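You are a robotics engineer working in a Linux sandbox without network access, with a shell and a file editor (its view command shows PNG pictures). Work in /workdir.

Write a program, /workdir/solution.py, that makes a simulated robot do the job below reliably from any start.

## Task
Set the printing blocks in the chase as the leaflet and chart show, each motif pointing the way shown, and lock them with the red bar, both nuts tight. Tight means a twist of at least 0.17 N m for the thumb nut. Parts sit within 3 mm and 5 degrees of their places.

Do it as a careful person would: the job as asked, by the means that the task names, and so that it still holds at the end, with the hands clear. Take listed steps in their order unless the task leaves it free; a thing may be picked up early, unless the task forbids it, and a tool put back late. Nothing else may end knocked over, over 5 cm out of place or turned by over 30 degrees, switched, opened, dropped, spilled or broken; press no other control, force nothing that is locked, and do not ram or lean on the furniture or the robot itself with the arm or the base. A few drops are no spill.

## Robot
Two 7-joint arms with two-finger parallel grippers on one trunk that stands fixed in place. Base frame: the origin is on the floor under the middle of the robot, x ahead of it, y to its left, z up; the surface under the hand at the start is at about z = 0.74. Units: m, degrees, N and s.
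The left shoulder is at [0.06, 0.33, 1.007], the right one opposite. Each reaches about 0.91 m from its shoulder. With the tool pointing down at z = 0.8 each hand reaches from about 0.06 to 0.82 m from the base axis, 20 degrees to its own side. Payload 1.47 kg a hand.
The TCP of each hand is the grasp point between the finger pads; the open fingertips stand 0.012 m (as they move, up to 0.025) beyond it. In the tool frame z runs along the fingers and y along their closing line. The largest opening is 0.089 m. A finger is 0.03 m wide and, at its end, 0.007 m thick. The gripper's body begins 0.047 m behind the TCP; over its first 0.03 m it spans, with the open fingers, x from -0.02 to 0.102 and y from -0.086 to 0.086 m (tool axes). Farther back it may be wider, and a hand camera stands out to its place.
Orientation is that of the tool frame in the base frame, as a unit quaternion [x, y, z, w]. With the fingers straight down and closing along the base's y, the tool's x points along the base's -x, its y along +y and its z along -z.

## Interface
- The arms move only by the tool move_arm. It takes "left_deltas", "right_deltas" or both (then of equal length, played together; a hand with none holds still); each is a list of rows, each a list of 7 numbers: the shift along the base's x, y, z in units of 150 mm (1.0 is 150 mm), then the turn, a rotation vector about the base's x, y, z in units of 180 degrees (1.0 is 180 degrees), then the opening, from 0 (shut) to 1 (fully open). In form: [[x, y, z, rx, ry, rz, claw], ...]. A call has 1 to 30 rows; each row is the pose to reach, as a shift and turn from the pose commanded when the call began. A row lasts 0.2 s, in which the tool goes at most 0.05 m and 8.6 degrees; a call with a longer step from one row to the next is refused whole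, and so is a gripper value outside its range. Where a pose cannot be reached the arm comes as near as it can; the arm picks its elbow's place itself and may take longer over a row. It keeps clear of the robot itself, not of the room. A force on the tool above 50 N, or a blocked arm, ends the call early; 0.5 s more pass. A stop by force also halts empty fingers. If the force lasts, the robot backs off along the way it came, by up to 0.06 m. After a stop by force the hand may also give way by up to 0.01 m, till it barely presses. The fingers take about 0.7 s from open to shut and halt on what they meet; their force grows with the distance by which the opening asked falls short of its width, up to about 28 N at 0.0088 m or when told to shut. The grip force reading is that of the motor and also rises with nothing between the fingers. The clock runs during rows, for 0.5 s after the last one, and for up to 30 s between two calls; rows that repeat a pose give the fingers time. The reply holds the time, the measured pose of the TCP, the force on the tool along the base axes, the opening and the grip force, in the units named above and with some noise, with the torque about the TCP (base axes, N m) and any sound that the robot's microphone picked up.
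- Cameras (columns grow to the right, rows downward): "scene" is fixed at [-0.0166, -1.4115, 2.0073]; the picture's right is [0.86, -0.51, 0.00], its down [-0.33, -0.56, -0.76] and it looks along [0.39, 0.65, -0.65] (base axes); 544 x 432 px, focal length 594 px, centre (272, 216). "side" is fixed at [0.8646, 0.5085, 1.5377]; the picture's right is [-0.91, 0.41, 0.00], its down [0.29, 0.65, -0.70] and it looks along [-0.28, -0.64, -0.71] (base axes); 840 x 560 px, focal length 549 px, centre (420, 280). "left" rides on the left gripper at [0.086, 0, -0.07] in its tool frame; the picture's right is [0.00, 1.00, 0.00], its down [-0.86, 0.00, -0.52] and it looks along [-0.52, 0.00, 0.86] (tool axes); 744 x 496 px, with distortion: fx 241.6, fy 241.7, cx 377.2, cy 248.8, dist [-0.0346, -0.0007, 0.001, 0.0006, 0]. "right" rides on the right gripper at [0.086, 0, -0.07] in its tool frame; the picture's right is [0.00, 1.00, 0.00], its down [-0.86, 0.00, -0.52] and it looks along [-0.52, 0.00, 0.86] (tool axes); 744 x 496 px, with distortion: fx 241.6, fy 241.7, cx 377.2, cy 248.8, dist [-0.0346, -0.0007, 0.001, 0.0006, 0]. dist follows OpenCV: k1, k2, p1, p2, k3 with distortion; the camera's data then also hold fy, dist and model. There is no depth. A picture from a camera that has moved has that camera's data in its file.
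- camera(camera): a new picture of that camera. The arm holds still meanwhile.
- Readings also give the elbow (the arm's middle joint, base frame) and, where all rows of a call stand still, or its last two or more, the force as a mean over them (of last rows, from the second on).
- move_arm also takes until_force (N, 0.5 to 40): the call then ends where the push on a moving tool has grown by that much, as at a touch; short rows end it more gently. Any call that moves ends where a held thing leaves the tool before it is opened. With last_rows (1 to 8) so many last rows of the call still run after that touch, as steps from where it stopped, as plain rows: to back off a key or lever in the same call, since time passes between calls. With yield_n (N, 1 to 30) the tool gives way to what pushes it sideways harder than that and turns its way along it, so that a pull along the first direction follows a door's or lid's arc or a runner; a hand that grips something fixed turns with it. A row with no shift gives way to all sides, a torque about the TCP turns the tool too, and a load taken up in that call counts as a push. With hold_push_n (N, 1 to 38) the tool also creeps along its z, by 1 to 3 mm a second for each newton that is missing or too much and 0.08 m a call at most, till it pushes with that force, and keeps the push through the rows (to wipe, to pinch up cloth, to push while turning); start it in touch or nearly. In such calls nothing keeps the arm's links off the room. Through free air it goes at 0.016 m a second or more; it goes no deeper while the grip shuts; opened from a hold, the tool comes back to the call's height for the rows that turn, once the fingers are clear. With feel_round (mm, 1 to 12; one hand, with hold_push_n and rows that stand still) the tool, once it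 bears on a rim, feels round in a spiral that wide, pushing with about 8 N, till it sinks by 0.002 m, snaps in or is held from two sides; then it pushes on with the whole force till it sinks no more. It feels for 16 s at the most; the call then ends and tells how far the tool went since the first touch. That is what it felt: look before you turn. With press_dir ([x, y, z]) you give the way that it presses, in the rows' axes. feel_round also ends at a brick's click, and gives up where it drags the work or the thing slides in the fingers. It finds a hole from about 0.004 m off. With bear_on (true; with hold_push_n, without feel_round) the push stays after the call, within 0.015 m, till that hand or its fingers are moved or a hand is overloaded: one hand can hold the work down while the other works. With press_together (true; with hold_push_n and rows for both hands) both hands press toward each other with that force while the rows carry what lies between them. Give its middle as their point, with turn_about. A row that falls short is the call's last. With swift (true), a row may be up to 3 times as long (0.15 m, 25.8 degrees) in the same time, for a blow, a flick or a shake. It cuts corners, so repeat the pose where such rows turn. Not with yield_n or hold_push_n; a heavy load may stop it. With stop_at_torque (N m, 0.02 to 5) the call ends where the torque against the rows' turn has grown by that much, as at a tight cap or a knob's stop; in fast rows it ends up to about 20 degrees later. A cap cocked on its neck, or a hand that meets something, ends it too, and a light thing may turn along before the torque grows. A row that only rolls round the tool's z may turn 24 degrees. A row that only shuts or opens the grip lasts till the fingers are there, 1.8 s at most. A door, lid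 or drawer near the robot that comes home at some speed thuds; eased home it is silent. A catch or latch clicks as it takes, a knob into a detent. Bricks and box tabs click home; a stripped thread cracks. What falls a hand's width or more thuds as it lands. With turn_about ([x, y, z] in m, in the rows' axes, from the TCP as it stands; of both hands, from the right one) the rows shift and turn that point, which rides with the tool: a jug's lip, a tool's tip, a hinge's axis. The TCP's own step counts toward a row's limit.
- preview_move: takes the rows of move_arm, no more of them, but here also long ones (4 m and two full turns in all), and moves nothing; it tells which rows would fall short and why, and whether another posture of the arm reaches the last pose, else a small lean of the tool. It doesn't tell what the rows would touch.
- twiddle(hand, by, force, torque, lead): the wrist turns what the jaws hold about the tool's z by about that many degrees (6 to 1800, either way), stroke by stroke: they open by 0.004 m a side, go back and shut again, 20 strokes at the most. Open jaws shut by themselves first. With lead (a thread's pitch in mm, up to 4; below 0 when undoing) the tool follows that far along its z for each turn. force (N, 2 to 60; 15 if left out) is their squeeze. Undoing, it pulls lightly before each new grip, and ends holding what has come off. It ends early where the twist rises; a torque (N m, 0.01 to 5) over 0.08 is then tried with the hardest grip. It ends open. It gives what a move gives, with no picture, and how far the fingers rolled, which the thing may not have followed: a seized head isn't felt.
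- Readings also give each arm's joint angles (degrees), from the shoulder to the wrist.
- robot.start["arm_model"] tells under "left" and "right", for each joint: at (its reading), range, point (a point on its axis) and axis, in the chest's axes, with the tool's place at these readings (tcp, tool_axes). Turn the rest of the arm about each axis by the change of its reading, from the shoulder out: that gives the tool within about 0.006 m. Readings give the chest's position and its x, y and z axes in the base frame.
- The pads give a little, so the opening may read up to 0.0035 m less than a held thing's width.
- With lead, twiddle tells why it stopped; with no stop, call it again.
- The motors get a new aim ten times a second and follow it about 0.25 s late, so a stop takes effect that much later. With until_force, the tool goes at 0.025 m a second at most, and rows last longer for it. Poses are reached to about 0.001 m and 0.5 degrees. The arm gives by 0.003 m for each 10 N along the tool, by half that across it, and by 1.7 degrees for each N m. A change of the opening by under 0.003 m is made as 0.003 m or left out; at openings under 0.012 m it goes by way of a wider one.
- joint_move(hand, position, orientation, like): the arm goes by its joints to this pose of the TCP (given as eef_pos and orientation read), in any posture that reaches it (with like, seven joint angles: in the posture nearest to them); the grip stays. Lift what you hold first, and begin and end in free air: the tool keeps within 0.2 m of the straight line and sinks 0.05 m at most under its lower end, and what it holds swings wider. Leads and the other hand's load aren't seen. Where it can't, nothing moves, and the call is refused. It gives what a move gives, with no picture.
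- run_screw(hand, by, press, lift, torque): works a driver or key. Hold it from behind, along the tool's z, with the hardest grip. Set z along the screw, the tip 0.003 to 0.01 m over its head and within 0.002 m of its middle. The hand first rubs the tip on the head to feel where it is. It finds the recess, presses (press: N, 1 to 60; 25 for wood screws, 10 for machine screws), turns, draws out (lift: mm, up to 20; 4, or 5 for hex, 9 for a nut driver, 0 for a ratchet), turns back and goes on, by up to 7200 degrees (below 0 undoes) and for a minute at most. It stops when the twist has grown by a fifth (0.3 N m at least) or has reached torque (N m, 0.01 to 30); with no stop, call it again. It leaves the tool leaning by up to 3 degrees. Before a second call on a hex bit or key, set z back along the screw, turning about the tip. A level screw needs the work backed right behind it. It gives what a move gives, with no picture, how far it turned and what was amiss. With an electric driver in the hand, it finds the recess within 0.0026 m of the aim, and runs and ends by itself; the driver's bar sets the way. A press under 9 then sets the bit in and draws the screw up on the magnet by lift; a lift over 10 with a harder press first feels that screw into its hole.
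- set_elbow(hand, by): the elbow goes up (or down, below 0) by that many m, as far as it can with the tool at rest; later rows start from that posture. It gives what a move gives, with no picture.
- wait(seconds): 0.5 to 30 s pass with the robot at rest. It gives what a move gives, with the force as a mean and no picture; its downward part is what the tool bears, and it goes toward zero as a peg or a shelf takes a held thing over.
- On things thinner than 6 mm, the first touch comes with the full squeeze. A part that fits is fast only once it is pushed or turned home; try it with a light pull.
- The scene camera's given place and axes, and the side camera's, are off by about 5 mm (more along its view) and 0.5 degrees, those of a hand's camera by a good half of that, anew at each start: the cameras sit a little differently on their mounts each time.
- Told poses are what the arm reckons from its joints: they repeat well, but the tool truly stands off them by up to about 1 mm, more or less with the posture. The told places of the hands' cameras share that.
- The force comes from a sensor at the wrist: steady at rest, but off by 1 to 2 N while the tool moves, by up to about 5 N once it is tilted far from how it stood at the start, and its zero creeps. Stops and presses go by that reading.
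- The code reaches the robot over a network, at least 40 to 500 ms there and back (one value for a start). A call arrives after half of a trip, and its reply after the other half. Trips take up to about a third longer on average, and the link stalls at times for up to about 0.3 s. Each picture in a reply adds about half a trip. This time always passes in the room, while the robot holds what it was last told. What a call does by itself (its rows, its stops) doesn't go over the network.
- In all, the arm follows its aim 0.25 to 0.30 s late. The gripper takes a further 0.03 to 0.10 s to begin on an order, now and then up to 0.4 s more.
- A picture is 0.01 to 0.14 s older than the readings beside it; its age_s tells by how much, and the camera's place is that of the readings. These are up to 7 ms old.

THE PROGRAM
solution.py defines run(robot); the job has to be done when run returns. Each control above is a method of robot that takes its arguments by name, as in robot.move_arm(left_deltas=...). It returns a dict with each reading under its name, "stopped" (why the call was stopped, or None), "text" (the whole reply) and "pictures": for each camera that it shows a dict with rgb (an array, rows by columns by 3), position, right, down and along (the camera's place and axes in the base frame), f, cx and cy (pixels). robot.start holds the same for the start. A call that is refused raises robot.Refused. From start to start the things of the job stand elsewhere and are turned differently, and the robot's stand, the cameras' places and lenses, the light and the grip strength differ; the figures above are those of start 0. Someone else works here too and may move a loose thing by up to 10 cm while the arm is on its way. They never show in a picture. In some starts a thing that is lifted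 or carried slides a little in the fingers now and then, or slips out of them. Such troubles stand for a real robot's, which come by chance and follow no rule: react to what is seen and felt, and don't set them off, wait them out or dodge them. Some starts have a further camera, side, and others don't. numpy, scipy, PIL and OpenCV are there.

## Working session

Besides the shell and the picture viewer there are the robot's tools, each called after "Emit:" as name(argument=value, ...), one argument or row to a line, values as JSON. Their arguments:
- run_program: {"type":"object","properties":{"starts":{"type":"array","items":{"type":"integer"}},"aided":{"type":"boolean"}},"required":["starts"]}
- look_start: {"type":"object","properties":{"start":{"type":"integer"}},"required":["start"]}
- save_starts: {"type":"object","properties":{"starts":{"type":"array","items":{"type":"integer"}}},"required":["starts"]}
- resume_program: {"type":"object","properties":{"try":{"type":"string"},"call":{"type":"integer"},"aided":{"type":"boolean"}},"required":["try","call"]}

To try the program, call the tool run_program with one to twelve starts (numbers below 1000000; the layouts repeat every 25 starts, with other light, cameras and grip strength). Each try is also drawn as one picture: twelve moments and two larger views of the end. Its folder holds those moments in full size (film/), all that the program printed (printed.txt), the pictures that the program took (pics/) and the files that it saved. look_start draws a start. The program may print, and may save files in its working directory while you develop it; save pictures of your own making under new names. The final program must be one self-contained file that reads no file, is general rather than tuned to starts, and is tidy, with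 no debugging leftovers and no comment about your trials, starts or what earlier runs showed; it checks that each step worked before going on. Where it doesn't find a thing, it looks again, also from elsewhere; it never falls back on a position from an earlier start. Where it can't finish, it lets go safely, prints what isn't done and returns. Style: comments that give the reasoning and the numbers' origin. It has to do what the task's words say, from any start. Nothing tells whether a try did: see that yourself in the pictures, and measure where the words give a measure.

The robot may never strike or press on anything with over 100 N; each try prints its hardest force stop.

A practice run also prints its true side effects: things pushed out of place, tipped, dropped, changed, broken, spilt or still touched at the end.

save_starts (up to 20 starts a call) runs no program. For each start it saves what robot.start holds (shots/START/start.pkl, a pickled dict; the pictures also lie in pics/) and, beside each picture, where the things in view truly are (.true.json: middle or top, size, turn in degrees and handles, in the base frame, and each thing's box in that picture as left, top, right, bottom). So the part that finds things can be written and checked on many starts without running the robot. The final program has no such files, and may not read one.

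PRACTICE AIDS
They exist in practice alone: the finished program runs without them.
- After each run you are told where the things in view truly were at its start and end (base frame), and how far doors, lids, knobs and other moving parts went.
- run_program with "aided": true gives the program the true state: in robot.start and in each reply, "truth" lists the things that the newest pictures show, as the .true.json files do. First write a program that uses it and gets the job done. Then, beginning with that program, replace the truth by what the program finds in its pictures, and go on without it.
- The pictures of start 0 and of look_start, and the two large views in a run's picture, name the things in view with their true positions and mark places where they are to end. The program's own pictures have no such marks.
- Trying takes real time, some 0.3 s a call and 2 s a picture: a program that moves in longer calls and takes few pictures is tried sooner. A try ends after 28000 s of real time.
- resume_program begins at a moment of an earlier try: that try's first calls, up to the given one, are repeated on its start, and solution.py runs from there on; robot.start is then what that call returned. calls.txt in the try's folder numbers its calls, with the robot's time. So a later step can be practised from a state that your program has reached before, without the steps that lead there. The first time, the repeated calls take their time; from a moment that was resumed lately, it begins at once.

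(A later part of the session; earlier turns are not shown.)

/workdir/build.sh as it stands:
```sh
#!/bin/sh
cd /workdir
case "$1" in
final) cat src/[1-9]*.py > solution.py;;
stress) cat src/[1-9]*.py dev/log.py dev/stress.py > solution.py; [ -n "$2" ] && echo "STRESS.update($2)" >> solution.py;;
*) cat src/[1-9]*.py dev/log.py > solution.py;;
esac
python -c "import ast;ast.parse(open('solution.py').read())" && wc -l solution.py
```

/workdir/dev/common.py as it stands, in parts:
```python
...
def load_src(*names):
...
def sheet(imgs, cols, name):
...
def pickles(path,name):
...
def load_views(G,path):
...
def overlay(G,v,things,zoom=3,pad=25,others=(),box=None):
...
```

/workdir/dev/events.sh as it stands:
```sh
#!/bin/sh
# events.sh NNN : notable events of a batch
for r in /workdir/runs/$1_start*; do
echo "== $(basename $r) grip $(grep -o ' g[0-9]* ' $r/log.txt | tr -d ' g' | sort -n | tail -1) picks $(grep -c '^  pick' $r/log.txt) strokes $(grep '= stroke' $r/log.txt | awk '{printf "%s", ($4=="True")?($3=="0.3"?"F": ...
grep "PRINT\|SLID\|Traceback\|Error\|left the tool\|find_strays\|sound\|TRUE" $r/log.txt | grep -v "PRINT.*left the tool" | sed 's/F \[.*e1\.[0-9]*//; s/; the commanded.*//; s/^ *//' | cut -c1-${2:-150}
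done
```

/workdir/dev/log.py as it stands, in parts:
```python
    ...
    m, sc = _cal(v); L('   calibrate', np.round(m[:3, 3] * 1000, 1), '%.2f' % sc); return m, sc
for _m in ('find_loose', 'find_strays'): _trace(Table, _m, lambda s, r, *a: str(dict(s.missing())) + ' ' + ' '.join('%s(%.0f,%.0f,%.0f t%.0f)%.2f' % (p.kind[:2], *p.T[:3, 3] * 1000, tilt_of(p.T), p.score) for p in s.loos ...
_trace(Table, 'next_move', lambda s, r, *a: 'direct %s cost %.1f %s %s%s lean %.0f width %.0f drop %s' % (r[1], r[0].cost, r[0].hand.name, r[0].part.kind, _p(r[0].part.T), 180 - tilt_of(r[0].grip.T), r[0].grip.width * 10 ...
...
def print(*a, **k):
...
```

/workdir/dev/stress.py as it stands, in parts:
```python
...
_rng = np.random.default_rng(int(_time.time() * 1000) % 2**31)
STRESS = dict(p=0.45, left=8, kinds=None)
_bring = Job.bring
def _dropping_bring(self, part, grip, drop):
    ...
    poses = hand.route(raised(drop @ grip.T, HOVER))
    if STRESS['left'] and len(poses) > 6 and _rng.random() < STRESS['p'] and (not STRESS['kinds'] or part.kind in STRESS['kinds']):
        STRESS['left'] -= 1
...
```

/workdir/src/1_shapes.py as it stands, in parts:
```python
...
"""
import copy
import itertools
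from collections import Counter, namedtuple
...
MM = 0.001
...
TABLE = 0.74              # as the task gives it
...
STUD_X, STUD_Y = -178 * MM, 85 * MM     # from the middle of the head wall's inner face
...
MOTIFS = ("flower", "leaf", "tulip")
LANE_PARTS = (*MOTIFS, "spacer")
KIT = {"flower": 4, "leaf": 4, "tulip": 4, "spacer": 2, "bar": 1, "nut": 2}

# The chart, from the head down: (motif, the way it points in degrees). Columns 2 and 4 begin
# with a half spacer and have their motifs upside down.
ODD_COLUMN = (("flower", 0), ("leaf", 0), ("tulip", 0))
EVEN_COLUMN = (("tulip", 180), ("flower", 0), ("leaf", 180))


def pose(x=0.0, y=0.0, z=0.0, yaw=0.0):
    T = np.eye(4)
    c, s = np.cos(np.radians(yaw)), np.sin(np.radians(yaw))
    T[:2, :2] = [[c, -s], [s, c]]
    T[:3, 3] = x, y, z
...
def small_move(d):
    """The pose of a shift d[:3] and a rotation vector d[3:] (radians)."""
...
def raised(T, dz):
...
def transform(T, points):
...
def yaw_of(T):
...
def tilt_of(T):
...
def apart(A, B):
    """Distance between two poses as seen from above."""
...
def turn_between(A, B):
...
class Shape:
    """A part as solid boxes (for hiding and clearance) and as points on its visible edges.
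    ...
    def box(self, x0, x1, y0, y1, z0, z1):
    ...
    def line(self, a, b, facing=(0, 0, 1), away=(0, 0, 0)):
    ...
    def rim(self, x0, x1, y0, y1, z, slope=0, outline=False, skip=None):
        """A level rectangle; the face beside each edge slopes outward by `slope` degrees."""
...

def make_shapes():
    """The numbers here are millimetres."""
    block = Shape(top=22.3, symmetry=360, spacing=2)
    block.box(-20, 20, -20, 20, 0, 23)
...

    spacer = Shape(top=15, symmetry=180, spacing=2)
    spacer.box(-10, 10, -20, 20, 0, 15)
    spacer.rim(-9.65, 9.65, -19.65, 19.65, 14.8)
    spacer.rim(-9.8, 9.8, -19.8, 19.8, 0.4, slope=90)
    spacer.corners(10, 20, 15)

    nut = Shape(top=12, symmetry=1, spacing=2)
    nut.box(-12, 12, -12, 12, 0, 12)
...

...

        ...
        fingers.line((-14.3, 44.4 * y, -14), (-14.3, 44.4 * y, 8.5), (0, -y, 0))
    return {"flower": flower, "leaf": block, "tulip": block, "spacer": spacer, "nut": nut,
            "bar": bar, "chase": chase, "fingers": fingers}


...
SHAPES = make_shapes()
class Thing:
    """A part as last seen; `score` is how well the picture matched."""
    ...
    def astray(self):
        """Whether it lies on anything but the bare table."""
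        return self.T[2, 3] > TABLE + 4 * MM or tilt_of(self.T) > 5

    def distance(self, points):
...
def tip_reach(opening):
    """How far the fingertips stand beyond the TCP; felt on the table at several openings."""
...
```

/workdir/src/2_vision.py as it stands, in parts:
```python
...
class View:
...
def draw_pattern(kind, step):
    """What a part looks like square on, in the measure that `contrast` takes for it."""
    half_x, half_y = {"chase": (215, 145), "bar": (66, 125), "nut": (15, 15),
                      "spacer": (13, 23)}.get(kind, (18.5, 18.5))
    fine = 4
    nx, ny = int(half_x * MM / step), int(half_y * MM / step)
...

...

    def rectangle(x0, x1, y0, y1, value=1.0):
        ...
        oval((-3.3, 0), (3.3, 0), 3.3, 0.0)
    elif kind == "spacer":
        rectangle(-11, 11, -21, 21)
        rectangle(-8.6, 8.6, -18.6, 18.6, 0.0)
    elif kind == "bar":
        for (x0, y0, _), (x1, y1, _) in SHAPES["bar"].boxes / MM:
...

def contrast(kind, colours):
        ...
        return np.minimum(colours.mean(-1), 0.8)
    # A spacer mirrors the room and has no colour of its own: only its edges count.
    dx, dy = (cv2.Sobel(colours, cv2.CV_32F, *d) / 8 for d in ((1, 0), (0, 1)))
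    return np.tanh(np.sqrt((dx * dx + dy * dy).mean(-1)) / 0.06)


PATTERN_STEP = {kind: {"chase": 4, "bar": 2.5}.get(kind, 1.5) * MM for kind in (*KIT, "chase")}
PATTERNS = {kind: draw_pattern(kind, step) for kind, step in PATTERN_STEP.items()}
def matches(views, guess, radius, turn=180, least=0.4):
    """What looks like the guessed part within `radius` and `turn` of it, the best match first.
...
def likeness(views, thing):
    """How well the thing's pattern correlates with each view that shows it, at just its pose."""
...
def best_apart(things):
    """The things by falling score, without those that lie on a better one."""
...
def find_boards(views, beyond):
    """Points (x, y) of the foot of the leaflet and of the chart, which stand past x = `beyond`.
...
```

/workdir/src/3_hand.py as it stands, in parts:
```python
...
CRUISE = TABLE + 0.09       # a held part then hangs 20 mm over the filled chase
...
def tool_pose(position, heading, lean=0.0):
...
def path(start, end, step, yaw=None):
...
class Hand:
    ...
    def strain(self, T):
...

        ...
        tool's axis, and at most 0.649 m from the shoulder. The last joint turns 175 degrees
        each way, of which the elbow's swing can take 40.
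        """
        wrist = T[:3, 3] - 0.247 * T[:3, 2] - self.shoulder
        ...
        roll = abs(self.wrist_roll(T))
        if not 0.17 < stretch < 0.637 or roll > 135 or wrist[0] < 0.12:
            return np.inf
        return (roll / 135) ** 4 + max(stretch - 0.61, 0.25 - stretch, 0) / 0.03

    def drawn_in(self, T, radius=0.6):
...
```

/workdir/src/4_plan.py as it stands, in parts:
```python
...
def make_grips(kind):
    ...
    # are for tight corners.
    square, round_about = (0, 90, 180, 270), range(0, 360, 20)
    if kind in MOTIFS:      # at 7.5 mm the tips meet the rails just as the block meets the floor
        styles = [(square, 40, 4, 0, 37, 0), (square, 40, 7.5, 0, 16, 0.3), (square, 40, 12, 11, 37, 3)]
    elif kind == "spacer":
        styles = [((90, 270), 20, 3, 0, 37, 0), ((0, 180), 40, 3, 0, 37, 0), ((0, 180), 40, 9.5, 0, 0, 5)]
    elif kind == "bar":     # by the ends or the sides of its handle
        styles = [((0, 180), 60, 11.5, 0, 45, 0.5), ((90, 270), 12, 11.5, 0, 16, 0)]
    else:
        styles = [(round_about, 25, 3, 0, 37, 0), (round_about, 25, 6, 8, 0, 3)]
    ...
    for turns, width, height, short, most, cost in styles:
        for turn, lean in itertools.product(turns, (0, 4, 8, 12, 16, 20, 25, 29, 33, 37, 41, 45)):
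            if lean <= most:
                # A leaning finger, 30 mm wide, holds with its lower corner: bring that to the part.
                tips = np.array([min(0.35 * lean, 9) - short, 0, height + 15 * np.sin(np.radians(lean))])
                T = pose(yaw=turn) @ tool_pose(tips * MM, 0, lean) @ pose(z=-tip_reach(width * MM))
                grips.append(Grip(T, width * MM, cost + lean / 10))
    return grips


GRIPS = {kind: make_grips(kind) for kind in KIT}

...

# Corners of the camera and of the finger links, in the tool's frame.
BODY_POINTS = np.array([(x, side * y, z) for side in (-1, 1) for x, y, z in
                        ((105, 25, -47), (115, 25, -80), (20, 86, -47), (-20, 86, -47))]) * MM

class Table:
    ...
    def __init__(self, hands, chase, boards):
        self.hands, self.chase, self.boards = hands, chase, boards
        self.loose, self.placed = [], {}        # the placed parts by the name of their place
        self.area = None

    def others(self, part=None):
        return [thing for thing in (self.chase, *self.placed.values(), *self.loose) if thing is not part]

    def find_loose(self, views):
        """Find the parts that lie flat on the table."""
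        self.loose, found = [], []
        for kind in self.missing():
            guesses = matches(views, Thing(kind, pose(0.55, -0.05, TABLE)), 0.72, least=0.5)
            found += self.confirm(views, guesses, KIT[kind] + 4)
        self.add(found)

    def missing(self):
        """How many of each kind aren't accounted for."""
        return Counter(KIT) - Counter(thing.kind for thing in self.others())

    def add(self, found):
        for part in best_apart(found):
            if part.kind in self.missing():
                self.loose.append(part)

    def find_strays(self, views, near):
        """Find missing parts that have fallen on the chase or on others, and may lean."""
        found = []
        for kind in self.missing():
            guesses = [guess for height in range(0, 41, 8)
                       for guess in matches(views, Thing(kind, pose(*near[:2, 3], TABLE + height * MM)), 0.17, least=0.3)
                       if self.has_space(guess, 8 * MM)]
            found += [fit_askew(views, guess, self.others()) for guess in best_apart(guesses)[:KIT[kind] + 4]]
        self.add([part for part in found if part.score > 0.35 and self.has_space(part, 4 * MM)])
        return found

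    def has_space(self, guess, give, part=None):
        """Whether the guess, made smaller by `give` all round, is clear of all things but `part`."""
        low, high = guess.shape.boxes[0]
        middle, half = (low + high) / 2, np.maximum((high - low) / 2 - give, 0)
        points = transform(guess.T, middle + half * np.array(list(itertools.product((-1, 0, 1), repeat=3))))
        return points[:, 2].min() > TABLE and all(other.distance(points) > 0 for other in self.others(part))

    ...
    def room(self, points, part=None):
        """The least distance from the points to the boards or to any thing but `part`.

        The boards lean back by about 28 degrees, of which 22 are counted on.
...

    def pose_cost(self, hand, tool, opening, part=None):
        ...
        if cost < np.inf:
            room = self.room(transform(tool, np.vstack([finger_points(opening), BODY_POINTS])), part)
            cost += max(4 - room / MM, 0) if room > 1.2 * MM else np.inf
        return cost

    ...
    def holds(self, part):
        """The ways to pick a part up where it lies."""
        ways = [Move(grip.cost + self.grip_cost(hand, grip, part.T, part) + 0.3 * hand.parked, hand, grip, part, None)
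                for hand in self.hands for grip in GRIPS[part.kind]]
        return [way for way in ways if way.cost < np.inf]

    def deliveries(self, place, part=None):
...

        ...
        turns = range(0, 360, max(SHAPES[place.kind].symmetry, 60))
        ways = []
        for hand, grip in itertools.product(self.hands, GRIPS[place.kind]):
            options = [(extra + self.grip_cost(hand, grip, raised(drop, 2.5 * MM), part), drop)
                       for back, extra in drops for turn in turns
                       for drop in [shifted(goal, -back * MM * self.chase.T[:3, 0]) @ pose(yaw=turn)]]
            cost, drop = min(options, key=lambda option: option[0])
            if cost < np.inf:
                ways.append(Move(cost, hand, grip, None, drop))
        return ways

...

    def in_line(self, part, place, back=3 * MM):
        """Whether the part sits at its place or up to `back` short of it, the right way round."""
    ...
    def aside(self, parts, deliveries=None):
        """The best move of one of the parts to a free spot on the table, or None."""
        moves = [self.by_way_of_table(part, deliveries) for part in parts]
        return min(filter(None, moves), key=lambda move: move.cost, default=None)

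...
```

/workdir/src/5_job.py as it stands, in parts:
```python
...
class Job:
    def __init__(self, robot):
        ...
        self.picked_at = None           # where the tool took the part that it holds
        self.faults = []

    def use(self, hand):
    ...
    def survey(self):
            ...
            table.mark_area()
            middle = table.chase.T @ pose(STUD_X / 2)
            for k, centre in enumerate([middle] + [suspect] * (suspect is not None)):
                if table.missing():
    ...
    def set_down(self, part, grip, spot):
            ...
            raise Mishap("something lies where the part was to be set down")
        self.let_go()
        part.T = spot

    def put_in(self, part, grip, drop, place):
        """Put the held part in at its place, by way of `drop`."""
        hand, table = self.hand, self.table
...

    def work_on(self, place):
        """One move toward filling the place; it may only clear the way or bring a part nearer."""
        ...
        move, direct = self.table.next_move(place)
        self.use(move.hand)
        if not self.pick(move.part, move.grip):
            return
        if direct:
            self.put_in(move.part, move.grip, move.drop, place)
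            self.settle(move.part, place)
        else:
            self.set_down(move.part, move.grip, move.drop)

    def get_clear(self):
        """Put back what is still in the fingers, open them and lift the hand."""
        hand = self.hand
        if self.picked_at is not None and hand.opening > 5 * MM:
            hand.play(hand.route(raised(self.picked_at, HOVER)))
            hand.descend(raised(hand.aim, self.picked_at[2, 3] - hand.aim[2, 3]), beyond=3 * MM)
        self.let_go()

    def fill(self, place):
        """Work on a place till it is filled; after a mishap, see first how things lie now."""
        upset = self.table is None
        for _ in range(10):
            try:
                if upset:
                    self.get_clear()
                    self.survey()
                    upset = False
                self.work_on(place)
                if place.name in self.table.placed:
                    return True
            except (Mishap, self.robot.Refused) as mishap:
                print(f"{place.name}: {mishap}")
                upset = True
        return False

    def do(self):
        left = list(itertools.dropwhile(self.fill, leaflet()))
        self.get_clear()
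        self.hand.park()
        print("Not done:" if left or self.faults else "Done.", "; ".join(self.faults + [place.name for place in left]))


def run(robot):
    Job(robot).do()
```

View /tmp/a.png

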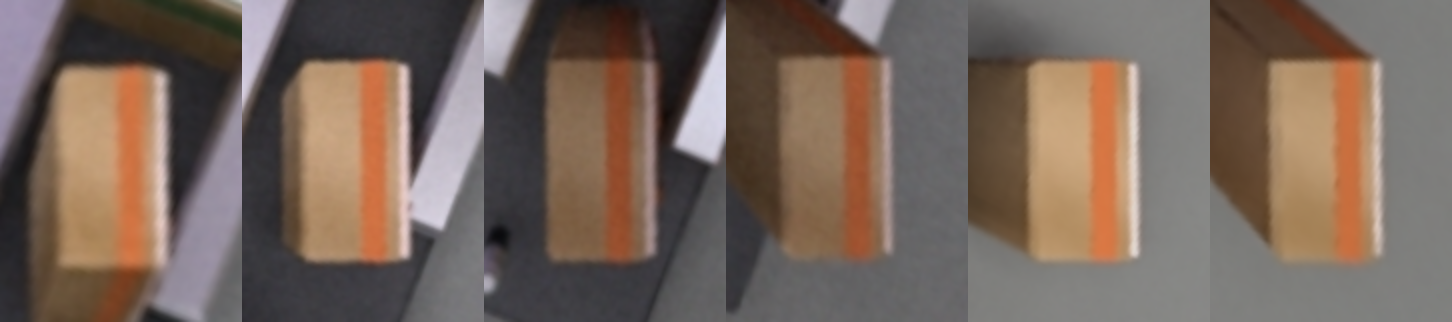

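```bash
cd /workdir && python - <<'E'
import re
def sub(path, old, new, count=1):
    s=open(path).read(); assert s.count(old)>=1, (path, old); open(path,'w').write(s.replace(old,new,count))
p='src/1_shapes.py'
sub(p,'''KIT = {"flower": 4, "leaf": 4, "tulip": 4, "spacer": 2, "bar": 1, "nut": 2}
''','''KIT = {"flower": 4, "leaf": 4, "tulip": 4, "spacer": 2, "bar": 1, "nut": 2}

# A part that has fallen over counts as a kind of its own: what it can be, its size (mm) and how
# far its +x face has to be turned up for it to fall on the next face. That is 15 degrees or more
# past its balance, which lies at atan(size x / size z).
Toppled = namedtuple("Toppled", "kinds size tip")
SIDE, BACK = "block on its side", "block on its back"
TOPPLED = {SIDE: Toppled(MOTIFS, (23, 40, 40), 55),
           BACK: Toppled(MOTIFS, (40, 40, 23), 75),
           "spacer on its edge": Toppled(("spacer",), (15, 40, 20), 55),
           "spacer on its end": Toppled(("spacer",), (15, 20, 40), 45)}
''')
sub(p,'''def make_shapes():
    """The numbers here are millimetres."""
''','''def plain_box(size, symmetry):
    """A box with slightly rounded edges."""
    x, y, height = np.divide(size, (2, 2, 1))
    shape = Shape(top=height, symmetry=symmetry, spacing=2)
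    shape.box(-x, x, -y, y, 0, height)
    shape.rim(0.35 - x, x - 0.35, 0.35 - y, y - 0.35, height - 0.2)
    shape.rim(0.2 - x, x - 0.2, 0.2 - y, y - 0.2, 0.4, slope=90)
    shape.corners(x, y, height)
    return shape


def make_shapes():
    """The numbers here are millimetres."""
''')
sub(p,'''    spacer = Shape(top=15, symmetry=180, spacing=2)
    spacer.box(-10, 10, -20, 20, 0, 15)
    spacer.rim(-9.65, 9.65, -19.65, 19.65, 14.8)
    spacer.rim(-9.8, 9.8, -19.8, 19.8, 0.4, slope=90)
    spacer.corners(10, 20, 15)

''','''    toppled = {kind: plain_box(size, 180 if size[0] < size[1] else 90) for kind, (_, size, _) in TOPPLED.items()}
    side = toppled[SIDE]                # its printed face looks along +x
    side.symmetry = 360
    side.edges[:, 0, 0] = np.minimum(side.edges[:, 0, 0], 10.2 * MM)        # the white plate
    for x in (0.6, 5.8):                                                    # the stripe
        side.line((x, -20, 40), (x, 20, 40))

''')
sub(p,'''    return {"flower": flower, "leaf": block, "tulip": block, "spacer": spacer, "nut": nut,
            "bar": bar, "chase": chase, "fingers": fingers}''','''    return {"flower": flower, "leaf": block, "tulip": block, "spacer": plain_box((20, 40, 15), 180),
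            "nut": nut, "bar": bar, "chase": chase, "fingers": fingers, **toppled}''')
sub(p,'''        """Whether it lies on anything but the bare table."""
        return self.T[2, 3] > TABLE + 4 * MM or tilt_of(self.T) > 5
''','''        """Whether it has fallen over or lies on anything but the bare table."""
        return self.kind in TOPPLED or self.T[2, 3] > TABLE + 4 * MM or tilt_of(self.T) > 5

    def corners(self, give=0.0):
        """The corners and middles of the part's main box, made smaller by `give` all round."""
        low, high = self.shape.boxes[0]
        steps = np.array(list(itertools.product((-1, 0, 1), repeat=3)))
        return transform(self.T, (low + high) / 2 + np.maximum((high - low) / 2 - give, 0) * steps)
''')
p='src/2_vision.py'
sub(p,'''    half_x, half_y = {"chase": (215, 145), "bar": (66, 125), "nut": (15, 15),
                      "spacer": (13, 23)}.get(kind, (18.5, 18.5))
''','''    x, y, _ = SHAPES[kind].boxes[0, 1] / MM
    half_x, half_y = {"chase": (215, 145), "bar": (66, 125)}.get(kind, (18.5, 18.5) if kind in MOTIFS else (x + 3, y + 3))
''')
sub(p,'''    elif kind == "spacer":
        rectangle(-11, 11, -21, 21)
        rectangle(-8.6, 8.6, -18.6, 18.6, 0.0)
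''','''    elif kind == SIDE:
        rectangle(-x, 0.6, -y, y)
        rectangle(5.8, 8.3, -y, y)
    elif kind == BACK:
        rectangle(-x, x, -y, y)
    elif kind.startswith("spacer"):
        rectangle(-x - 1, x + 1, -y - 1, y + 1)
        rectangle(1.4 - x, x - 1.4, 1.4 - y, y - 1.4, 0.0)
''')
sub(p,'''    # A spacer mirrors the room and has no colour of its own: only its edges count.
    dx, dy = (cv2.Sobel(colours, cv2.CV_32F, *d) / 8 for d in ((1, 0), (0, 1)))
    return np.tanh(np.sqrt((dx * dx + dy * dy).mean(-1)) / 0.06)


PATTERN_STEP = {kind: {"chase": 4, "bar": 2.5}.get(kind, 1.5) * MM for kind in (*KIT, "chase")}''','''    if kind in (SIDE, BACK):            # the hue of the wood, which no stripe has
        warm, yellow = np.log((red + 0.02) / (green + 0.02)), np.log((green + 0.02) / (blue + 0.02))
        return np.sqrt(green) * np.exp(-((warm - 0.23) / 0.17) ** 2 - ((yellow - 0.33) / 0.22) ** 2)
    # A spacer mirrors the room and has no colour of its own: only its sharp edges count.
    dx, dy = (cv2.Sobel(colours, cv2.CV_32F, *d) / 8 for d in ((1, 0), (0, 1)))
    slope = np.sqrt((dx * dx + dy * dy).mean(-1))
    return np.tanh(cv2.morphologyEx(slope, cv2.MORPH_TOPHAT, np.ones((5, 5))) / 0.06)


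PATTERN_STEP = {kind: {"chase": 4, "bar": 2.5}.get(kind, 1.5) * MM for kind in (*KIT, *TOPPLED, "chase")}''')

p='src/3_hand.py'
sub(p,'''        each way, of which the elbow's swing can take 40.
        """''','''        each way, of which the elbow's swing can take 40. Leaning is easy only away from the shoulder.
        """''')
sub(p,'''        if not 0.17 < stretch < 0.637 or roll > 135 or wrist[0] < 0.12:
            return np.inf
        return (roll / 135) ** 4 + max(stretch - 0.61, 0.25 - stretch, 0) / 0.03
''','''        outward, sideways = (pose(yaw=-self.bearing(T)) @ T)[:2, 2]
        lean = np.hypot(min(outward, 0), sideways)
        if not 0.17 < stretch < 0.637 or roll > 135 or wrist[0] < 0.12 or lean > 0.75:
            return np.inf
        return (roll / 135) ** 4 + (lean / 0.6) ** 4 + max(stretch - 0.61, 0.25 - stretch, 0) / 0.03
''')

p='src/4_plan.py'
sub(p,'''    square, round_about = (0, 90, 180, 270), range(0, 360, 20)
    if kind in MOTIFS: ''','''    square, round_about = (0, 90, 180, 270), range(0, 360, 20)
    leans = (0, 4, 8, 12, 16, 20, 25, 29, 33, 37, 41, 45)
    if kind in TOPPLED:     # closing along y it can be tipped; along x only taken out of a corner
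        x, y, z = TOPPLED[kind].size
        styles = [(turns, width, max(z - depth, 3), 0, 37, cost) for depth, cost in ((24, 0), (15, 1), (9, 3))
                  for turns, width in (((0, 180), y), ((90, 270), x))]
        leans = range(-25, 36, 10)
    elif kind in MOTIFS: ''')
sub(p,'''        for turn, lean in itertools.product(turns, (0, 4, 8, 12, 16, 20, 25, 29, 33, 37, 41, 45)):
            if lean <= most:
                # A leaning finger, 30 mm wide, holds with its lower corner: bring that to the part.
                tips = np.array([min(0.35 * lean, 9) - short, 0, height + 15 * np.sin(np.radians(lean))])
                T = pose(yaw=turn) @ tool_pose(tips * MM, 0, lean) @ pose(z=-tip_reach(width * MM))
                grips.append(Grip(T, width * MM, cost + lean / 10))
    return grips


GRIPS = {kind: make_grips(kind) for kind in KIT}''','''        for turn, lean in itertools.product(turns, leans):
            if lean <= most:
                # A leaning finger, 30 mm wide, holds with its lower corner: bring that to the part.
                tips = np.array([min(0.35 * lean, 9) - short, 0, height + 15 * abs(np.sin(np.radians(lean)))])
                T = pose(yaw=turn) @ tool_pose(tips * MM, 0, lean) @ pose(z=-tip_reach(width * MM))
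                grips.append(Grip(T, width * MM, cost + abs(lean) / 10))
    return grips


GRIPS = {kind: make_grips(kind) for kind in (*KIT, *TOPPLED)}''')
sub(p,'''# Corners of the camera and of the finger links, in the tool's frame.
BODY_POINTS = np.array([(x, side * y, z) for side in (-1, 1) for x, y, z in
                        ((105, 25, -47), (115, 25, -80), (20, 86, -47), (-20, 86, -47))]) * MM''','''# Corners of the camera, of the finger links and of the body, in the tool's frame.
BODY_POINTS = np.array([(x, side * y, z) for side in (-1, 1) for x, y, z in (
    (105, 25, -47), (115, 25, -80), (20, 86, -47), (-20, 86, -47), (-30, 30, -47), (-50, 20, -110))]) * MM''')
sub(p,'''        self.area = None

''','''        self.area = None
        self.failed = []                        # poses of the tool at picks that led to a mishap

''')
sub(p,'''    def find_loose(self, views):
        """Find the parts that lie flat on the table."""
        self.loose, found = [], []
        for kind in self.missing():
            guesses = matches(views, Thing(kind, pose(0.55, -0.05, TABLE)), 0.72, least=0.5)
            found += self.confirm(views, guesses, KIT[kind] + 4)
        self.add(found)

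    def missing(self):
        """How many of each kind aren't accounted for."""
        return Counter(KIT) - Counter(thing.kind for thing in self.others())

    def add(self, found):
        for part in best_apart(found):
            if part.kind in self.missing():
                self.loose.append(part)
''','''    def missing(self):
        """The kinds of which a part isn't accounted for, and what these become by falling over."""
        short = Counter(KIT) - Counter(thing.kind for thing in self.others())
        for part in self.loose:
            if part.kind in TOPPLED:
                short -= Counter([kind for kind in TOPPLED[part.kind].kinds if kind in short][:1])
        return [*short, *(kind for kind, toppled in TOPPLED.items() if short.keys() & toppled.kinds)]

    def add(self, found):
        for part in sorted(best_apart(found), key=lambda part: part.kind in TOPPLED):
            if part.kind in self.missing():
                self.loose.append(part)

    def find_loose(self, views):
        """Find the parts that lie on the bare table."""
        self.loose, found = [], []
        for kind in self.missing():
            guesses = matches(views, Thing(kind, pose(0.55, -0.05, TABLE)), 0.72, least=0.5)
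            found += self.confirm(views, guesses, 8)
        self.add(found)
''')
sub(p,'''best_apart(guesses)[:KIT[kind] + 4]]''','''best_apart(guesses)[:6]]''')
sub(p,'''        low, high = guess.shape.boxes[0]
        middle, half = (low + high) / 2, np.maximum((high - low) / 2 - give, 0)
        points = transform(guess.T, middle + half * np.array(list(itertools.product((-1, 0, 1), repeat=3))))
''','''        points = guess.corners(give)
''')
sub(p,'''        """The least distance from the points to the boards or to any thing but `part`.
''','''        """The least distance from the points to the boards or to any thing but `part`.
''')
sub(p,'''            room = self.room(transform(tool, np.vstack([finger_points(opening), BODY_POINTS])), part)
            cost +=''','''            fingers, body = transform(tool, finger_points(opening)), transform(tool, BODY_POINTS)
            # The body is known less well than the fingers, so it keeps farther off.
            room = min(self.room(fingers, part), self.room(body, part) - 4 * MM,
                       fingers[:, 2].min() - TABLE + 3 * MM, body[:, 2].min() - TABLE - 15 * MM)
            cost +=''')
sub(p,'''        ways = [Move(grip.cost + self.grip_cost(hand, grip, part.T, part) + 0.3 * hand.parked, hand, grip, part, None)
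                for hand in self.hands for grip in GRIPS[part.kind]]
        return [way for way in ways if way.cost < np.inf]
''','''        ways = []
        for hand, grip in itertools.product(self.hands, GRIPS[part.kind]):
            cost = grip.cost + self.grip_cost(hand, grip, part.T, part) + 0.3 * hand.parked
            if cost < np.inf:
                tool = part.T @ grip.T
                cost += 2 * sum(apart(tool, T) < 30 * MM and turn_between(tool, T) < 20 for T in self.failed)
                ways.append(Move(cost, hand, grip, part, None))
        return ways
''')
sub(p,'''    def in_line(self, part''','''    def tipping(self, part):
        """The best move that sets a toppled part down tipped past its balance, or None."""
        tipped = Thing(part.kind, small_move((0, 0, 0, 0, -np.radians(TOPPLED[part.kind].tip), 0)))
        corners, best = tipped.corners(), None
        holds = [way for way in self.holds(part) if abs(way.grip.T[1, 1]) > 0.9]
        spots = self.free_spots(part, (part.T, self.chase.T @ pose(STUD_X))) if holds else ()
        for count, spot in enumerate(spots):
            if best and best.cost < 2 + count / 50:
                break
            for way, turn in itertools.product(holds, range(0, 360, part.shape.symmetry)):
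                fingers = transform(tipped.T @ way.grip.T, finger_points(way.grip.width))
                lowest = min(corners[:, 2].min(), fingers[:, 2].min())
                drop = spot @ pose(yaw=turn) @ pose(10 * MM - corners[:, 0].mean(), 0, -lowest) @ tipped.T
                least = best.cost if best else np.inf
                if way.cost + way.hand.strain(drop @ way.grip.T) < least:
                    cost = way.cost + self.grip_cost(way.hand, way.grip, raised(drop, MM), part)
                    best = way._replace(cost=cost, drop=drop) if cost < least else best
        return best

    def in_line(self, part''')
sub(p,'''        moves = [self.by_way_of_table(part, deliveries) for part in parts]
''','''        moves = [part.kind in TOPPLED and self.tipping(part) or self.by_way_of_table(part, deliveries)
                 for part in parts]
''')
p='src/5_job.py'
sub(p,'''        self.let_go()
        part.T = spot
''','''        self.let_go()
        part.T = spot
        if tilt_of(spot) > 5:           # it has fallen on another face
            self.survey()
''')
sub(p,'''        self.use(move.hand)
        if not self.pick(move.part, move.grip):
            return
        if direct:
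            self.put_in(move.part, move.grip, move.drop, place)
            self.settle(move.part, place)
        else:
            self.set_down(move.part, move.grip, move.drop)
''','''        self.use(move.hand)
        self.table.failed.append(move.part.T @ move.grip.T)     # till it has worked
        if self.pick(move.part, move.grip):
            if direct:
                self.put_in(move.part, move.grip, move.drop, place)
                self.settle(move.part, place)
            else:
                self.set_down(move.part, move.grip, move.drop)
        self.table.failed.pop()
''')
E
sed -i 's/str(dict(s.missing()))/str(s.missing())/; s/(p.kind\[:2\], /(p.kind[:2] + (p.kind[-5:] if p.kind in TOPPLED else ""), /' dev/log.py
cat > dev/t17.py <<'E'
# stray search on the close views of a run: t17.py RUN [which sets]
import sys,time,re; sys.path.insert(0,'dev')
from common import *
G=load_src('1','2','3','4'); globals().update(G)
run=sys.argv[1]; vs=load_views(G,run); log=open(f'runs/{run}/log.txt').read()
ch=[f for f in pickles(run,'fits.pkl') if f['kind']=='chase'][0]
try: tr=dict(pickles(run,'truth.pkl'))
except Exception: tr={}
class R: start=pickle.load(open('shots/0/start.pkl','rb'))
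hands=[Hand(R,n) for n in ('left','right')]
def name(p): return p.kind[:2]+(p.kind[-5:] if p.kind in TOPPLED else '')
def show(p): return '%s(%.0f,%.0f,%.0f y%.0f t%.0f)%.2f'%(name(p),*transform(p.T,p.shape.boxes[0].mean(0))*1000,yaw_of(p.T),tilt_of(p.T),p.score)
def setup(k):
    m=list(re.finditer('look_round',log))[k]
    ns=[int(x) for x in re.findall(r'\[shot (\d+)',log[m.start():])[:4]]
    o=[x.start() for x in re.finditer('  survey',log[:m.start()])][-1]
    ov=[int(x) for x in re.findall(r'\[shot (\d+)',log[o:])[:8]]
    tb=Table(hands,Thing('chase',ch['T']),find_boards(vs[:8],ch['T'][0,3]+.05))
    tb.find_loose(vs[:8]); tb.mark_area()
    cur=re.findall(r'work_on (.*)',log[:m.start()])[-1].strip()
    for p in leaflet():
        if p.name==cur: break
        tb.placed[p.name]=Thing(p.kind,ch['T']@p.T)
    t=time.time(); tb.find_loose([vs[n] for n in ov]); print(k,'loose %.1fs'%(time.time()-t),[show(p) for p in tb.loose if p.astray],tb.missing())
    near=np.mean([vs[n].tool[:3,3] for n in ns],0)+(.065,0,0)
    return tb,ns,pose(*near),p
if __name__=='__main__':
  ims=[]
  for k in (map(int,sys.argv[2].split(',')) if len(sys.argv)>2 else range(log.count('look_round'))):
    tb,ns,near,place=setup(k)
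    t=time.time(); n0=len(tb.loose)
    found=tb.find_strays([vs[n] for n in ns],near)
    print('  true',{'%s%s y%.0f t%.0f'%(t['name'][:6],np.round(np.array(t['centre'])*1000).astype(int),t['yaw'],t['tilt']) for n in ns for t in tr.get(n,[]) if t['tilt']>3})
    print('  %.1fs'%(time.time()-t),' '.join(('*' if p in tb.loose else '')+show(p) for p in sorted(found,key=lambda p:-p.score)[:7]))
    ims+=[overlay(G,vs[n],[p],zoom=3,pad=10) for p in tb.loose if p.astray for n in ns if likeness([vs[n]],p)]
    t=time.time()
    try:
        m,d=tb.next_move(place); print('  move %.1fs'%(time.time()-t),d,'%.1f'%m.cost,m.hand.name,show(m.part),'w%.0f'%(m.grip.width*1000),'tool y%.0f t%.0f'%(yaw_of(m.part.T@m.grip.T),180-tilt_of(m.part.T@m.grip.T)),'->',np.round(m.drop[:3,3]*1000),'y%.0f t%.0f'%(yaw_of(m.drop@m.grip.T),180-tilt_of(m.drop@m.grip.T)))
    except Mishap as e: print('  ',e)
  if ims: sheet(ims[:24],6,'/tmp/a.png')
E
python dev/t17.py 018_start30 0,1,5,7
```

```text
0 loose 19.3s [] ['tulip', 'block on its side', 'block on its back']
  true {'tulip [586 109 766] y-131 t15'}
  4.3s *tu(586,109,766 y-39 t16)0.94 bl side(410,-130,792 y80 t2)0.09 bl side(736,-212,797 y178 t15)0.07 bl side(637,132,770 y178 t33)0.04 bl side(668,214,793 y-147 t8)0.04 tu(658,-9,792 y165 t29)0.03 bl back(714,-176,744 y-1 t19)0.03
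  move 0.5s True 0.1 left tu(586,109,766 y-39 t16)0.94 w40 tool y-39 t16 -> [594.  94. 748.] y-0 t0
1 loose 18.4s [] ['tulip', 'block on its side', 'block on its back']
  true {'tulip [567  97 768] y68 t90'}
  4.1s *bl side(567,97,767 y68 t2)0.72 tu(632,87,787 y-1 t22)0.10 bl back(562,99,755 y-4 t24)0.10 bl side(565,59,800 y67 t9)0.05 bl side(731,-211,800 y175 t10)0.05 bl side(671,223,786 y-158 t14)0.04 bl side(645,147,756 y16 t17)0.04
  move 0.2s False 1.1 left bl side(567,97,767 y68 t2)0.72 w40 tool y68 t3 -> [451.  50. 749.] y0 t50
5 loose 19.0s ['bl side(573,164,759 y62 t0)0.65'] ['tulip', 'block on its side', 'block on its back']
  true {'tulip [568  96 768] y66 t90', 'tulip [573 163 760] y62 t90'}
  4.5s *bl side(568,96,767 y66 t1)0.75 bl back(567,153,767 y-10 t22)0.22 tu(630,86,789 y0 t21)0.10 tu(599,78,769 y177 t15)0.10 bl back(562,99,755 y-3 t25)0.09 bl side(735,-208,800 y180 t16)0.06 bl side(569,141,790 y64 t14)0.06
  move 0.4s False 0.6 left bl side(573,164,759 y62 t0)0.65 w40 tool y62 t5 -> [601. 200. 749.] y0 t50
7 loose 20.1s ['bl side(573,164,758 y61 t0)0.68'] ['tulip', 'block on its side', 'block on its back']
  true {'tulip [568  96 768] y66 t90', 'tulip [573 163 760] y62 t90'}
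  5.3s *tu(529,20,759 y4 t1)0.82 *bl side(568,96,767 y66 t2)0.74 bl back(529,18,763 y6 t40)0.21 bl back(566,144,776 y-20 t28)0.20 bl back(568,103,759 y-17 t51)0.12 bl back(529,20,769 y2 t34)0.10 bl side(533,-20,760 y-91 t33)0.07
  move 0.7s False 0.0 right tu(529,20,759 y4 t1)0.82 w40 tool y4 t1 -> [425.   0. 740.] y0 t0
```

```bash
cd /workdir && python - <<'E'
def sub(path, old, new, count=1):
    s=open(path).read(); assert s.count(old)>=1, (path, old); open(path,'w').write(s.replace(old,new,count))
p='src/5_job.py'
s=open(p).read()
i=s.index('    def fill(self, place):')
s=s[:i]+'''    def fill(self, place):
        """Work on a place till it is filled; after a mishap, see first how things lie now."""
        for _ in range(15):
            try:
                if self.upset:
                    self.get_clear()
                    self.survey()
                    self.upset = False
                if self.proof_due and not self.table.strays(place):
                    self.proofread()
                self.work_on(place)
                if place.name in self.table.placed:
                    return True
            except (Mishap, self.robot.Refused) as mishap:
                print(f"{place.name}: {mishap}")
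                self.upset = self.proof_due = True
        return False

    def do(self):
        left = list(itertools.dropwhile(self.fill, leaflet()))
        with contextlib.suppress(Mishap, self.robot.Refused):
            self.get_clear()
        with contextlib.suppress(Mishap, self.robot.Refused):
            self.hand.park()
        print("Not done:" if left or self.faults else "Done.", "; ".join(self.faults + [place.name for place in left]))


def run(robot):
    Job(robot).do()
'''
open(p,'w').write(s)
sub(p,'''        self.faults = []
''','''        self.upset = True               # whether the table has to be looked over
        self.proof_due = False          # whether the lanes have to be
        self.faults = []
''')
sub(p,'''    def work_on(self, place):''','''    def proofread(self):
        """Look over the lanes, and close up any whose last part has been knocked back."""
        table = self.table
        last = {place.T[1, 3]: place for place in leaflet() if place.name in table.placed}
        if last and all(place.kind in LANE_PARTS for place in last.values()):
            views = self.look_round(table.middle)
            for place in last.values():
                part = table.placed[place.name]
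                for seen in table.confirm(views, matches(views, part, 30 * MM, 5), 1, part):
                    if table.in_line(seen, place, 30 * MM) and not table.in_line(seen, place, 2 * MM):
                        part.T = seen.T
                        self.push_home(part, place)
        self.proof_due = False

    def work_on(self, place):''')
sub(p,'''            middle = table.chase.T @ pose(STUD_X / 2)
            for k, centre in enumerate([middle] +''','''            for k, centre in enumerate([table.middle] +''')
sub(p,'''        """Put back what is still in the fingers, open them and lift the hand."""
        hand = self.hand
''','''        """Put back what is still in the fingers, open them and lift the hand."""
        hand = self.hand
        if self.picked_at is None and hand.T[2, 3] > CRUISE:
            return
''')
sub(p,'''        """Work on a place till it is filled; after a mishap, see first how things lie now."""
''','''        """Work on a place till it is filled; after a mishap, see first how things lie now."""
        self.proof_due |= place.kind == "bar"
''')
sub('src/4_plan.py','''        self.loose, self.placed = [], {} ''','''        self.middle = chase.T @ pose(STUD_X / 2)
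        self.loose, self.placed = [], {} ''')
sub('src/1_shapes.py','import copy\n','import contextlib\nimport copy\n')
E
./build.sh stress "p=0.35,left=6" && python -c "import solution" && rm -f log.txt
```

```text
1566 solution.py
```

Emit:
run_program(
  starts=[31],
  aided=true,
)

```text
start 31: the program ran to its end; ended at 1485 s after 854 calls; force stops 0; side effects: none; picture: runs/019_start31/film.png
truly, at the start (base frame, m): flower block middle [0.484, -0.093, 0.752], turned 179.0 degrees; leaf block middle [0.794, 0.178, 0.752], turned 101.0 degrees; tulip block middle [0.51, -0.489, 0.752], turned -133.0 degrees; half spacer middle [0.503, 0.05, 0.748], turned -54.0 degrees; tulip block middle [0.657, 0.407, 0.752], turned -111.0 degrees; flower block middle [0.465, -0.299, 0.752], turned 20.0 degrees; leaf block middle [0.584, 0.28, 0.752], turned 138.0 degrees; flower block middle [0.631, -0.444, 0.752], turned 138.0 degrees; leaf block middle [0.605, -0.247, 0.752], turned -130.0 degrees; tulip block middle [0.581, 0.187, 0.752], turned -123.0 degrees; half spacer middle [0.643, -0.372, 0.748], turned -119.0 degrees; tulip block middle [0.713, -0.507, 0.752], turned -163.0 degrees; flower block middle [0.554, -0.315, 0.752], turned 85.0 degrees; leaf block middle [0.6, 0.114, 0.752], turned 80.0 degrees; locking bar middle [0.854, -0.01, 0.751], turned -90.0 degrees; thumb nut middle [0.415, 0.132, 0.746], turned 89.0 degrees
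truly, at the end (base frame, m): flower block middle [0.73, 0.043, 0.76], turned -180.0 degrees; leaf block middle [0.63, -0.143, 0.76], turned 90.0 degrees; tulip block middle [0.65, -0.081, 0.76], turned -90.0 degrees; half spacer middle [0.74, -0.019, 0.756], turned -90.0 degrees; tulip block middle [0.65, 0.043, 0.76], turned -90.0 degrees; flower block middle [0.67, -0.019, 0.76], turned 0.0 degrees; leaf block middle [0.69, 0.043, 0.76], turned -90.0 degrees; flower block middle [0.67, -0.143, 0.76], turned 180.0 degrees; leaf block middle [0.69, -0.081, 0.76], turned -90.0 degrees; tulip block middle [0.71, -0.019, 0.76], turned 90.0 degrees; half spacer middle [0.74, -0.143, 0.756], turned -90.0 degrees; tulip block middle [0.71, -0.143, 0.76], turned 90.0 degrees; flower block middle [0.73, -0.081, 0.76], turned 0.0 degrees; leaf block middle [0.63, -0.019, 0.76], turned 90.0 degrees; locking bar middle [0.593, -0.05, 0.759], turned -90.0 degrees; thumb nut middle [0.572, 0.035, 0.764], turned 97.0 degrees
the leaf of column 1: FORCED DROP of a leaf
the flower of column 3: FORCED DROP of a flower
the flower of column 3: FORCED DROP of a block on its side
the tulip of column 3: FORCED DROP of a tulip
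the tulip of column 3: FORCED DROP of a tulip
the flower of column 4: FORCED DROP of a flower
Done.
```

```bash
cd /workdir; cp -r src backup/src_005; dev/events.sh 019 130; grep "next_move direct False" runs/019_start31/log.txt | cut -c1-200; grep -A22 "^  tighten" runs/019_start31/log.txt | grep -v "^      \.\|shot" | head -12
```

```text
== 019_start31 grip 29 picks 23 strokes ...............TfffT..............TfffT
PRINT the leaf of column 1: FORCED DROP of a leaf
TRUE leaf[658  53 765] y12 t14
= find_strays [] le(659,55,753 t13)0.84 fl(554,-315,739 t0)0.56 tu(583,187,740 t0)0.60 ba(833,-11,740 t0)0.61 nu(827,-159,739 t0)0
PRINT the flower of column 3: FORCED DROP of a flower
TRUE flower[ 662 -137  768] y0 t90
= find_strays [] bl side(663,-136,747 t2)0.77 ba(833,-11,740 t0)0.59 nu(827,-159,739 t0)0.63 le(605,-247,740 t0)0.67 le(796,178,74
PRINT the flower of column 3: FORCED DROP of a block on its side
PRINT the tulip of column 3: FORCED DROP of a tulip
TRUE tulip[ 604 -136  764] y-1 t14
= find_strays [] tu(604,-133,753 t16)0.81 ba(833,-11,740 t0)0.59 nu(827,-159,739 t0)0.61 le(796,178,741 t0)0.70 tu(713,-506,740 t0
PRINT the tulip of column 3: FORCED DROP of a tulip
TRUE tulip[ 605 -142  763] y5 t13
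= find_strays [] tu(605,-140,752 t13)0.77 ba(833,-11,740 t0)0.60 nu(827,-159,739 t0)0.63 le(796,178,741 t0)0.71 tu(713,-506,740 t0
PRINT the flower of column 4: FORCED DROP of a flower
PRINT Done. 
   = next_move direct False cost 0.8 right block on its side(662.7 -135.8 747.0 y90.1 t2.2) lean 5 width 40 drop (501.4 -75.0 749.4 y0.0 t55.0) 0.2s
  tighten nut(573.7 34.1 763.6 y-0.1 t0.0) the left nut
      fit chase [162] pre 0.67 score 0.66 (749.1 -50.3 739.0 y-0.0 t0.1) d [-2.5  0.9 -1. ] [-0.1  0.   0.1]
   = descend -0.1 0.0s
   = stroke 0.19 False 0.0s
   = stroke 0.19 False 0.0s
   = stroke 0.19 False 0.0s
--
  tighten nut(573.5 -135.9 763.6 y-0.1 t0.0) the right nut
      fit chase [166] pre 0.67 score 0.63 (750.0 -50.2 738.6 y-0.1 t0.0) d [-1.6  1.  -1.4] [ 0.  0. -0.]
   = descend -0.4 0.0s
   = stroke 0.19 False 0.0s
   = stroke 0.19 False 0.0s
```

View /workdir/runs/019_start31/film.png

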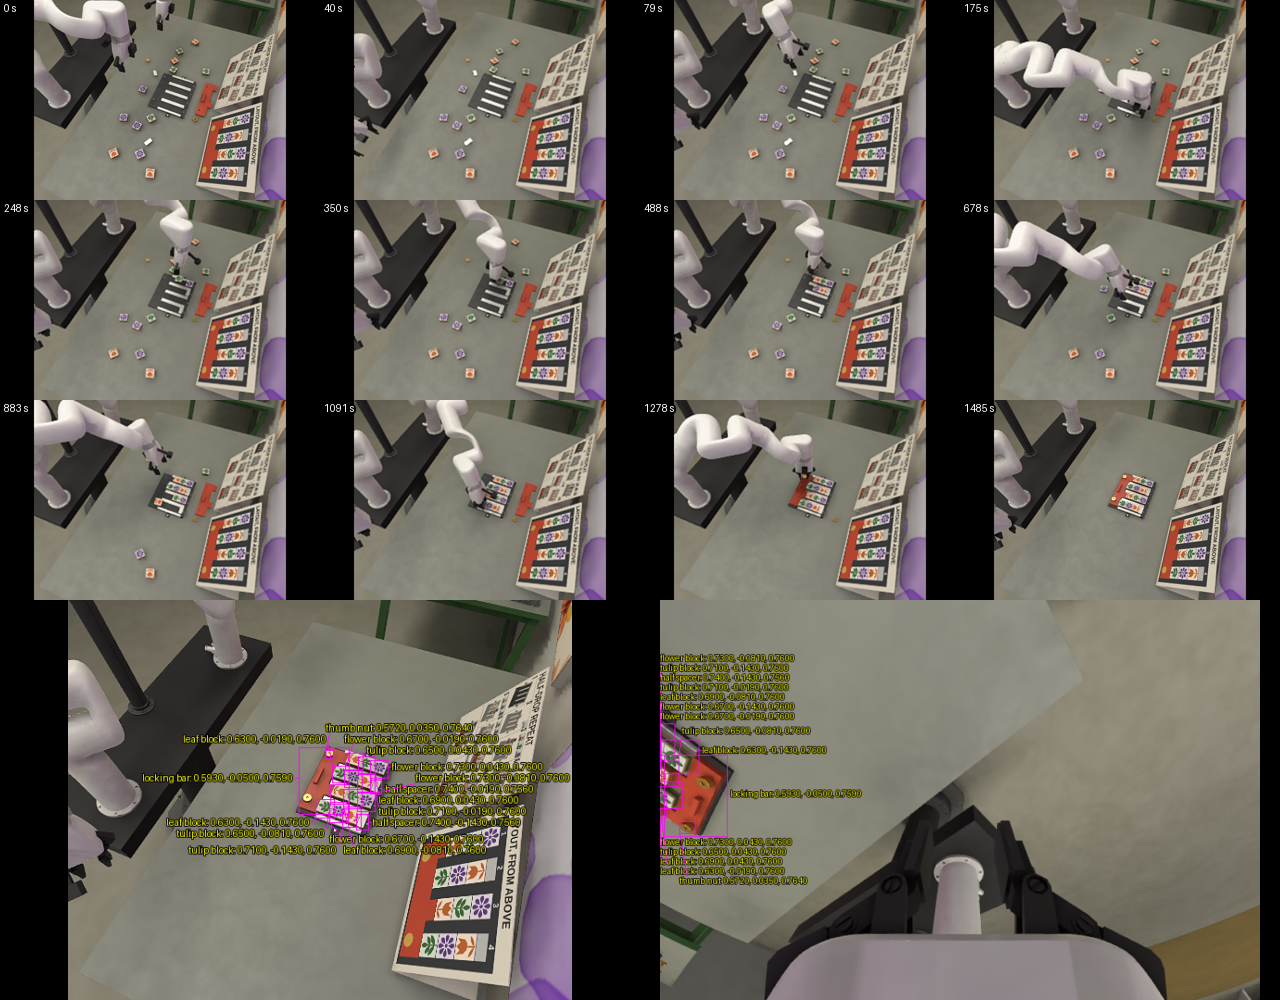

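```bash
cd /workdir && python - <<'E'
s=open('dev/stress.py').read()
s=s.replace("STRESS = dict(p=0.45, left=8, kinds=None)","STRESS = dict(p=dict(flower=.2, leaf=.2, tulip=.2, spacer=.5, nut=.45, bar=.4), left=10)")
s=s.replace("_rng.random() < STRESS['p'] and (not STRESS['kinds'] or part.kind in STRESS['kinds'])","_rng.random() < STRESS['p'].get(part.kind, 0)")
open('dev/stress.py','w').write(s)
E
./build.sh stress && python -c "import solution" && rm -f log.txt
```

```text
1565 solution.py
```

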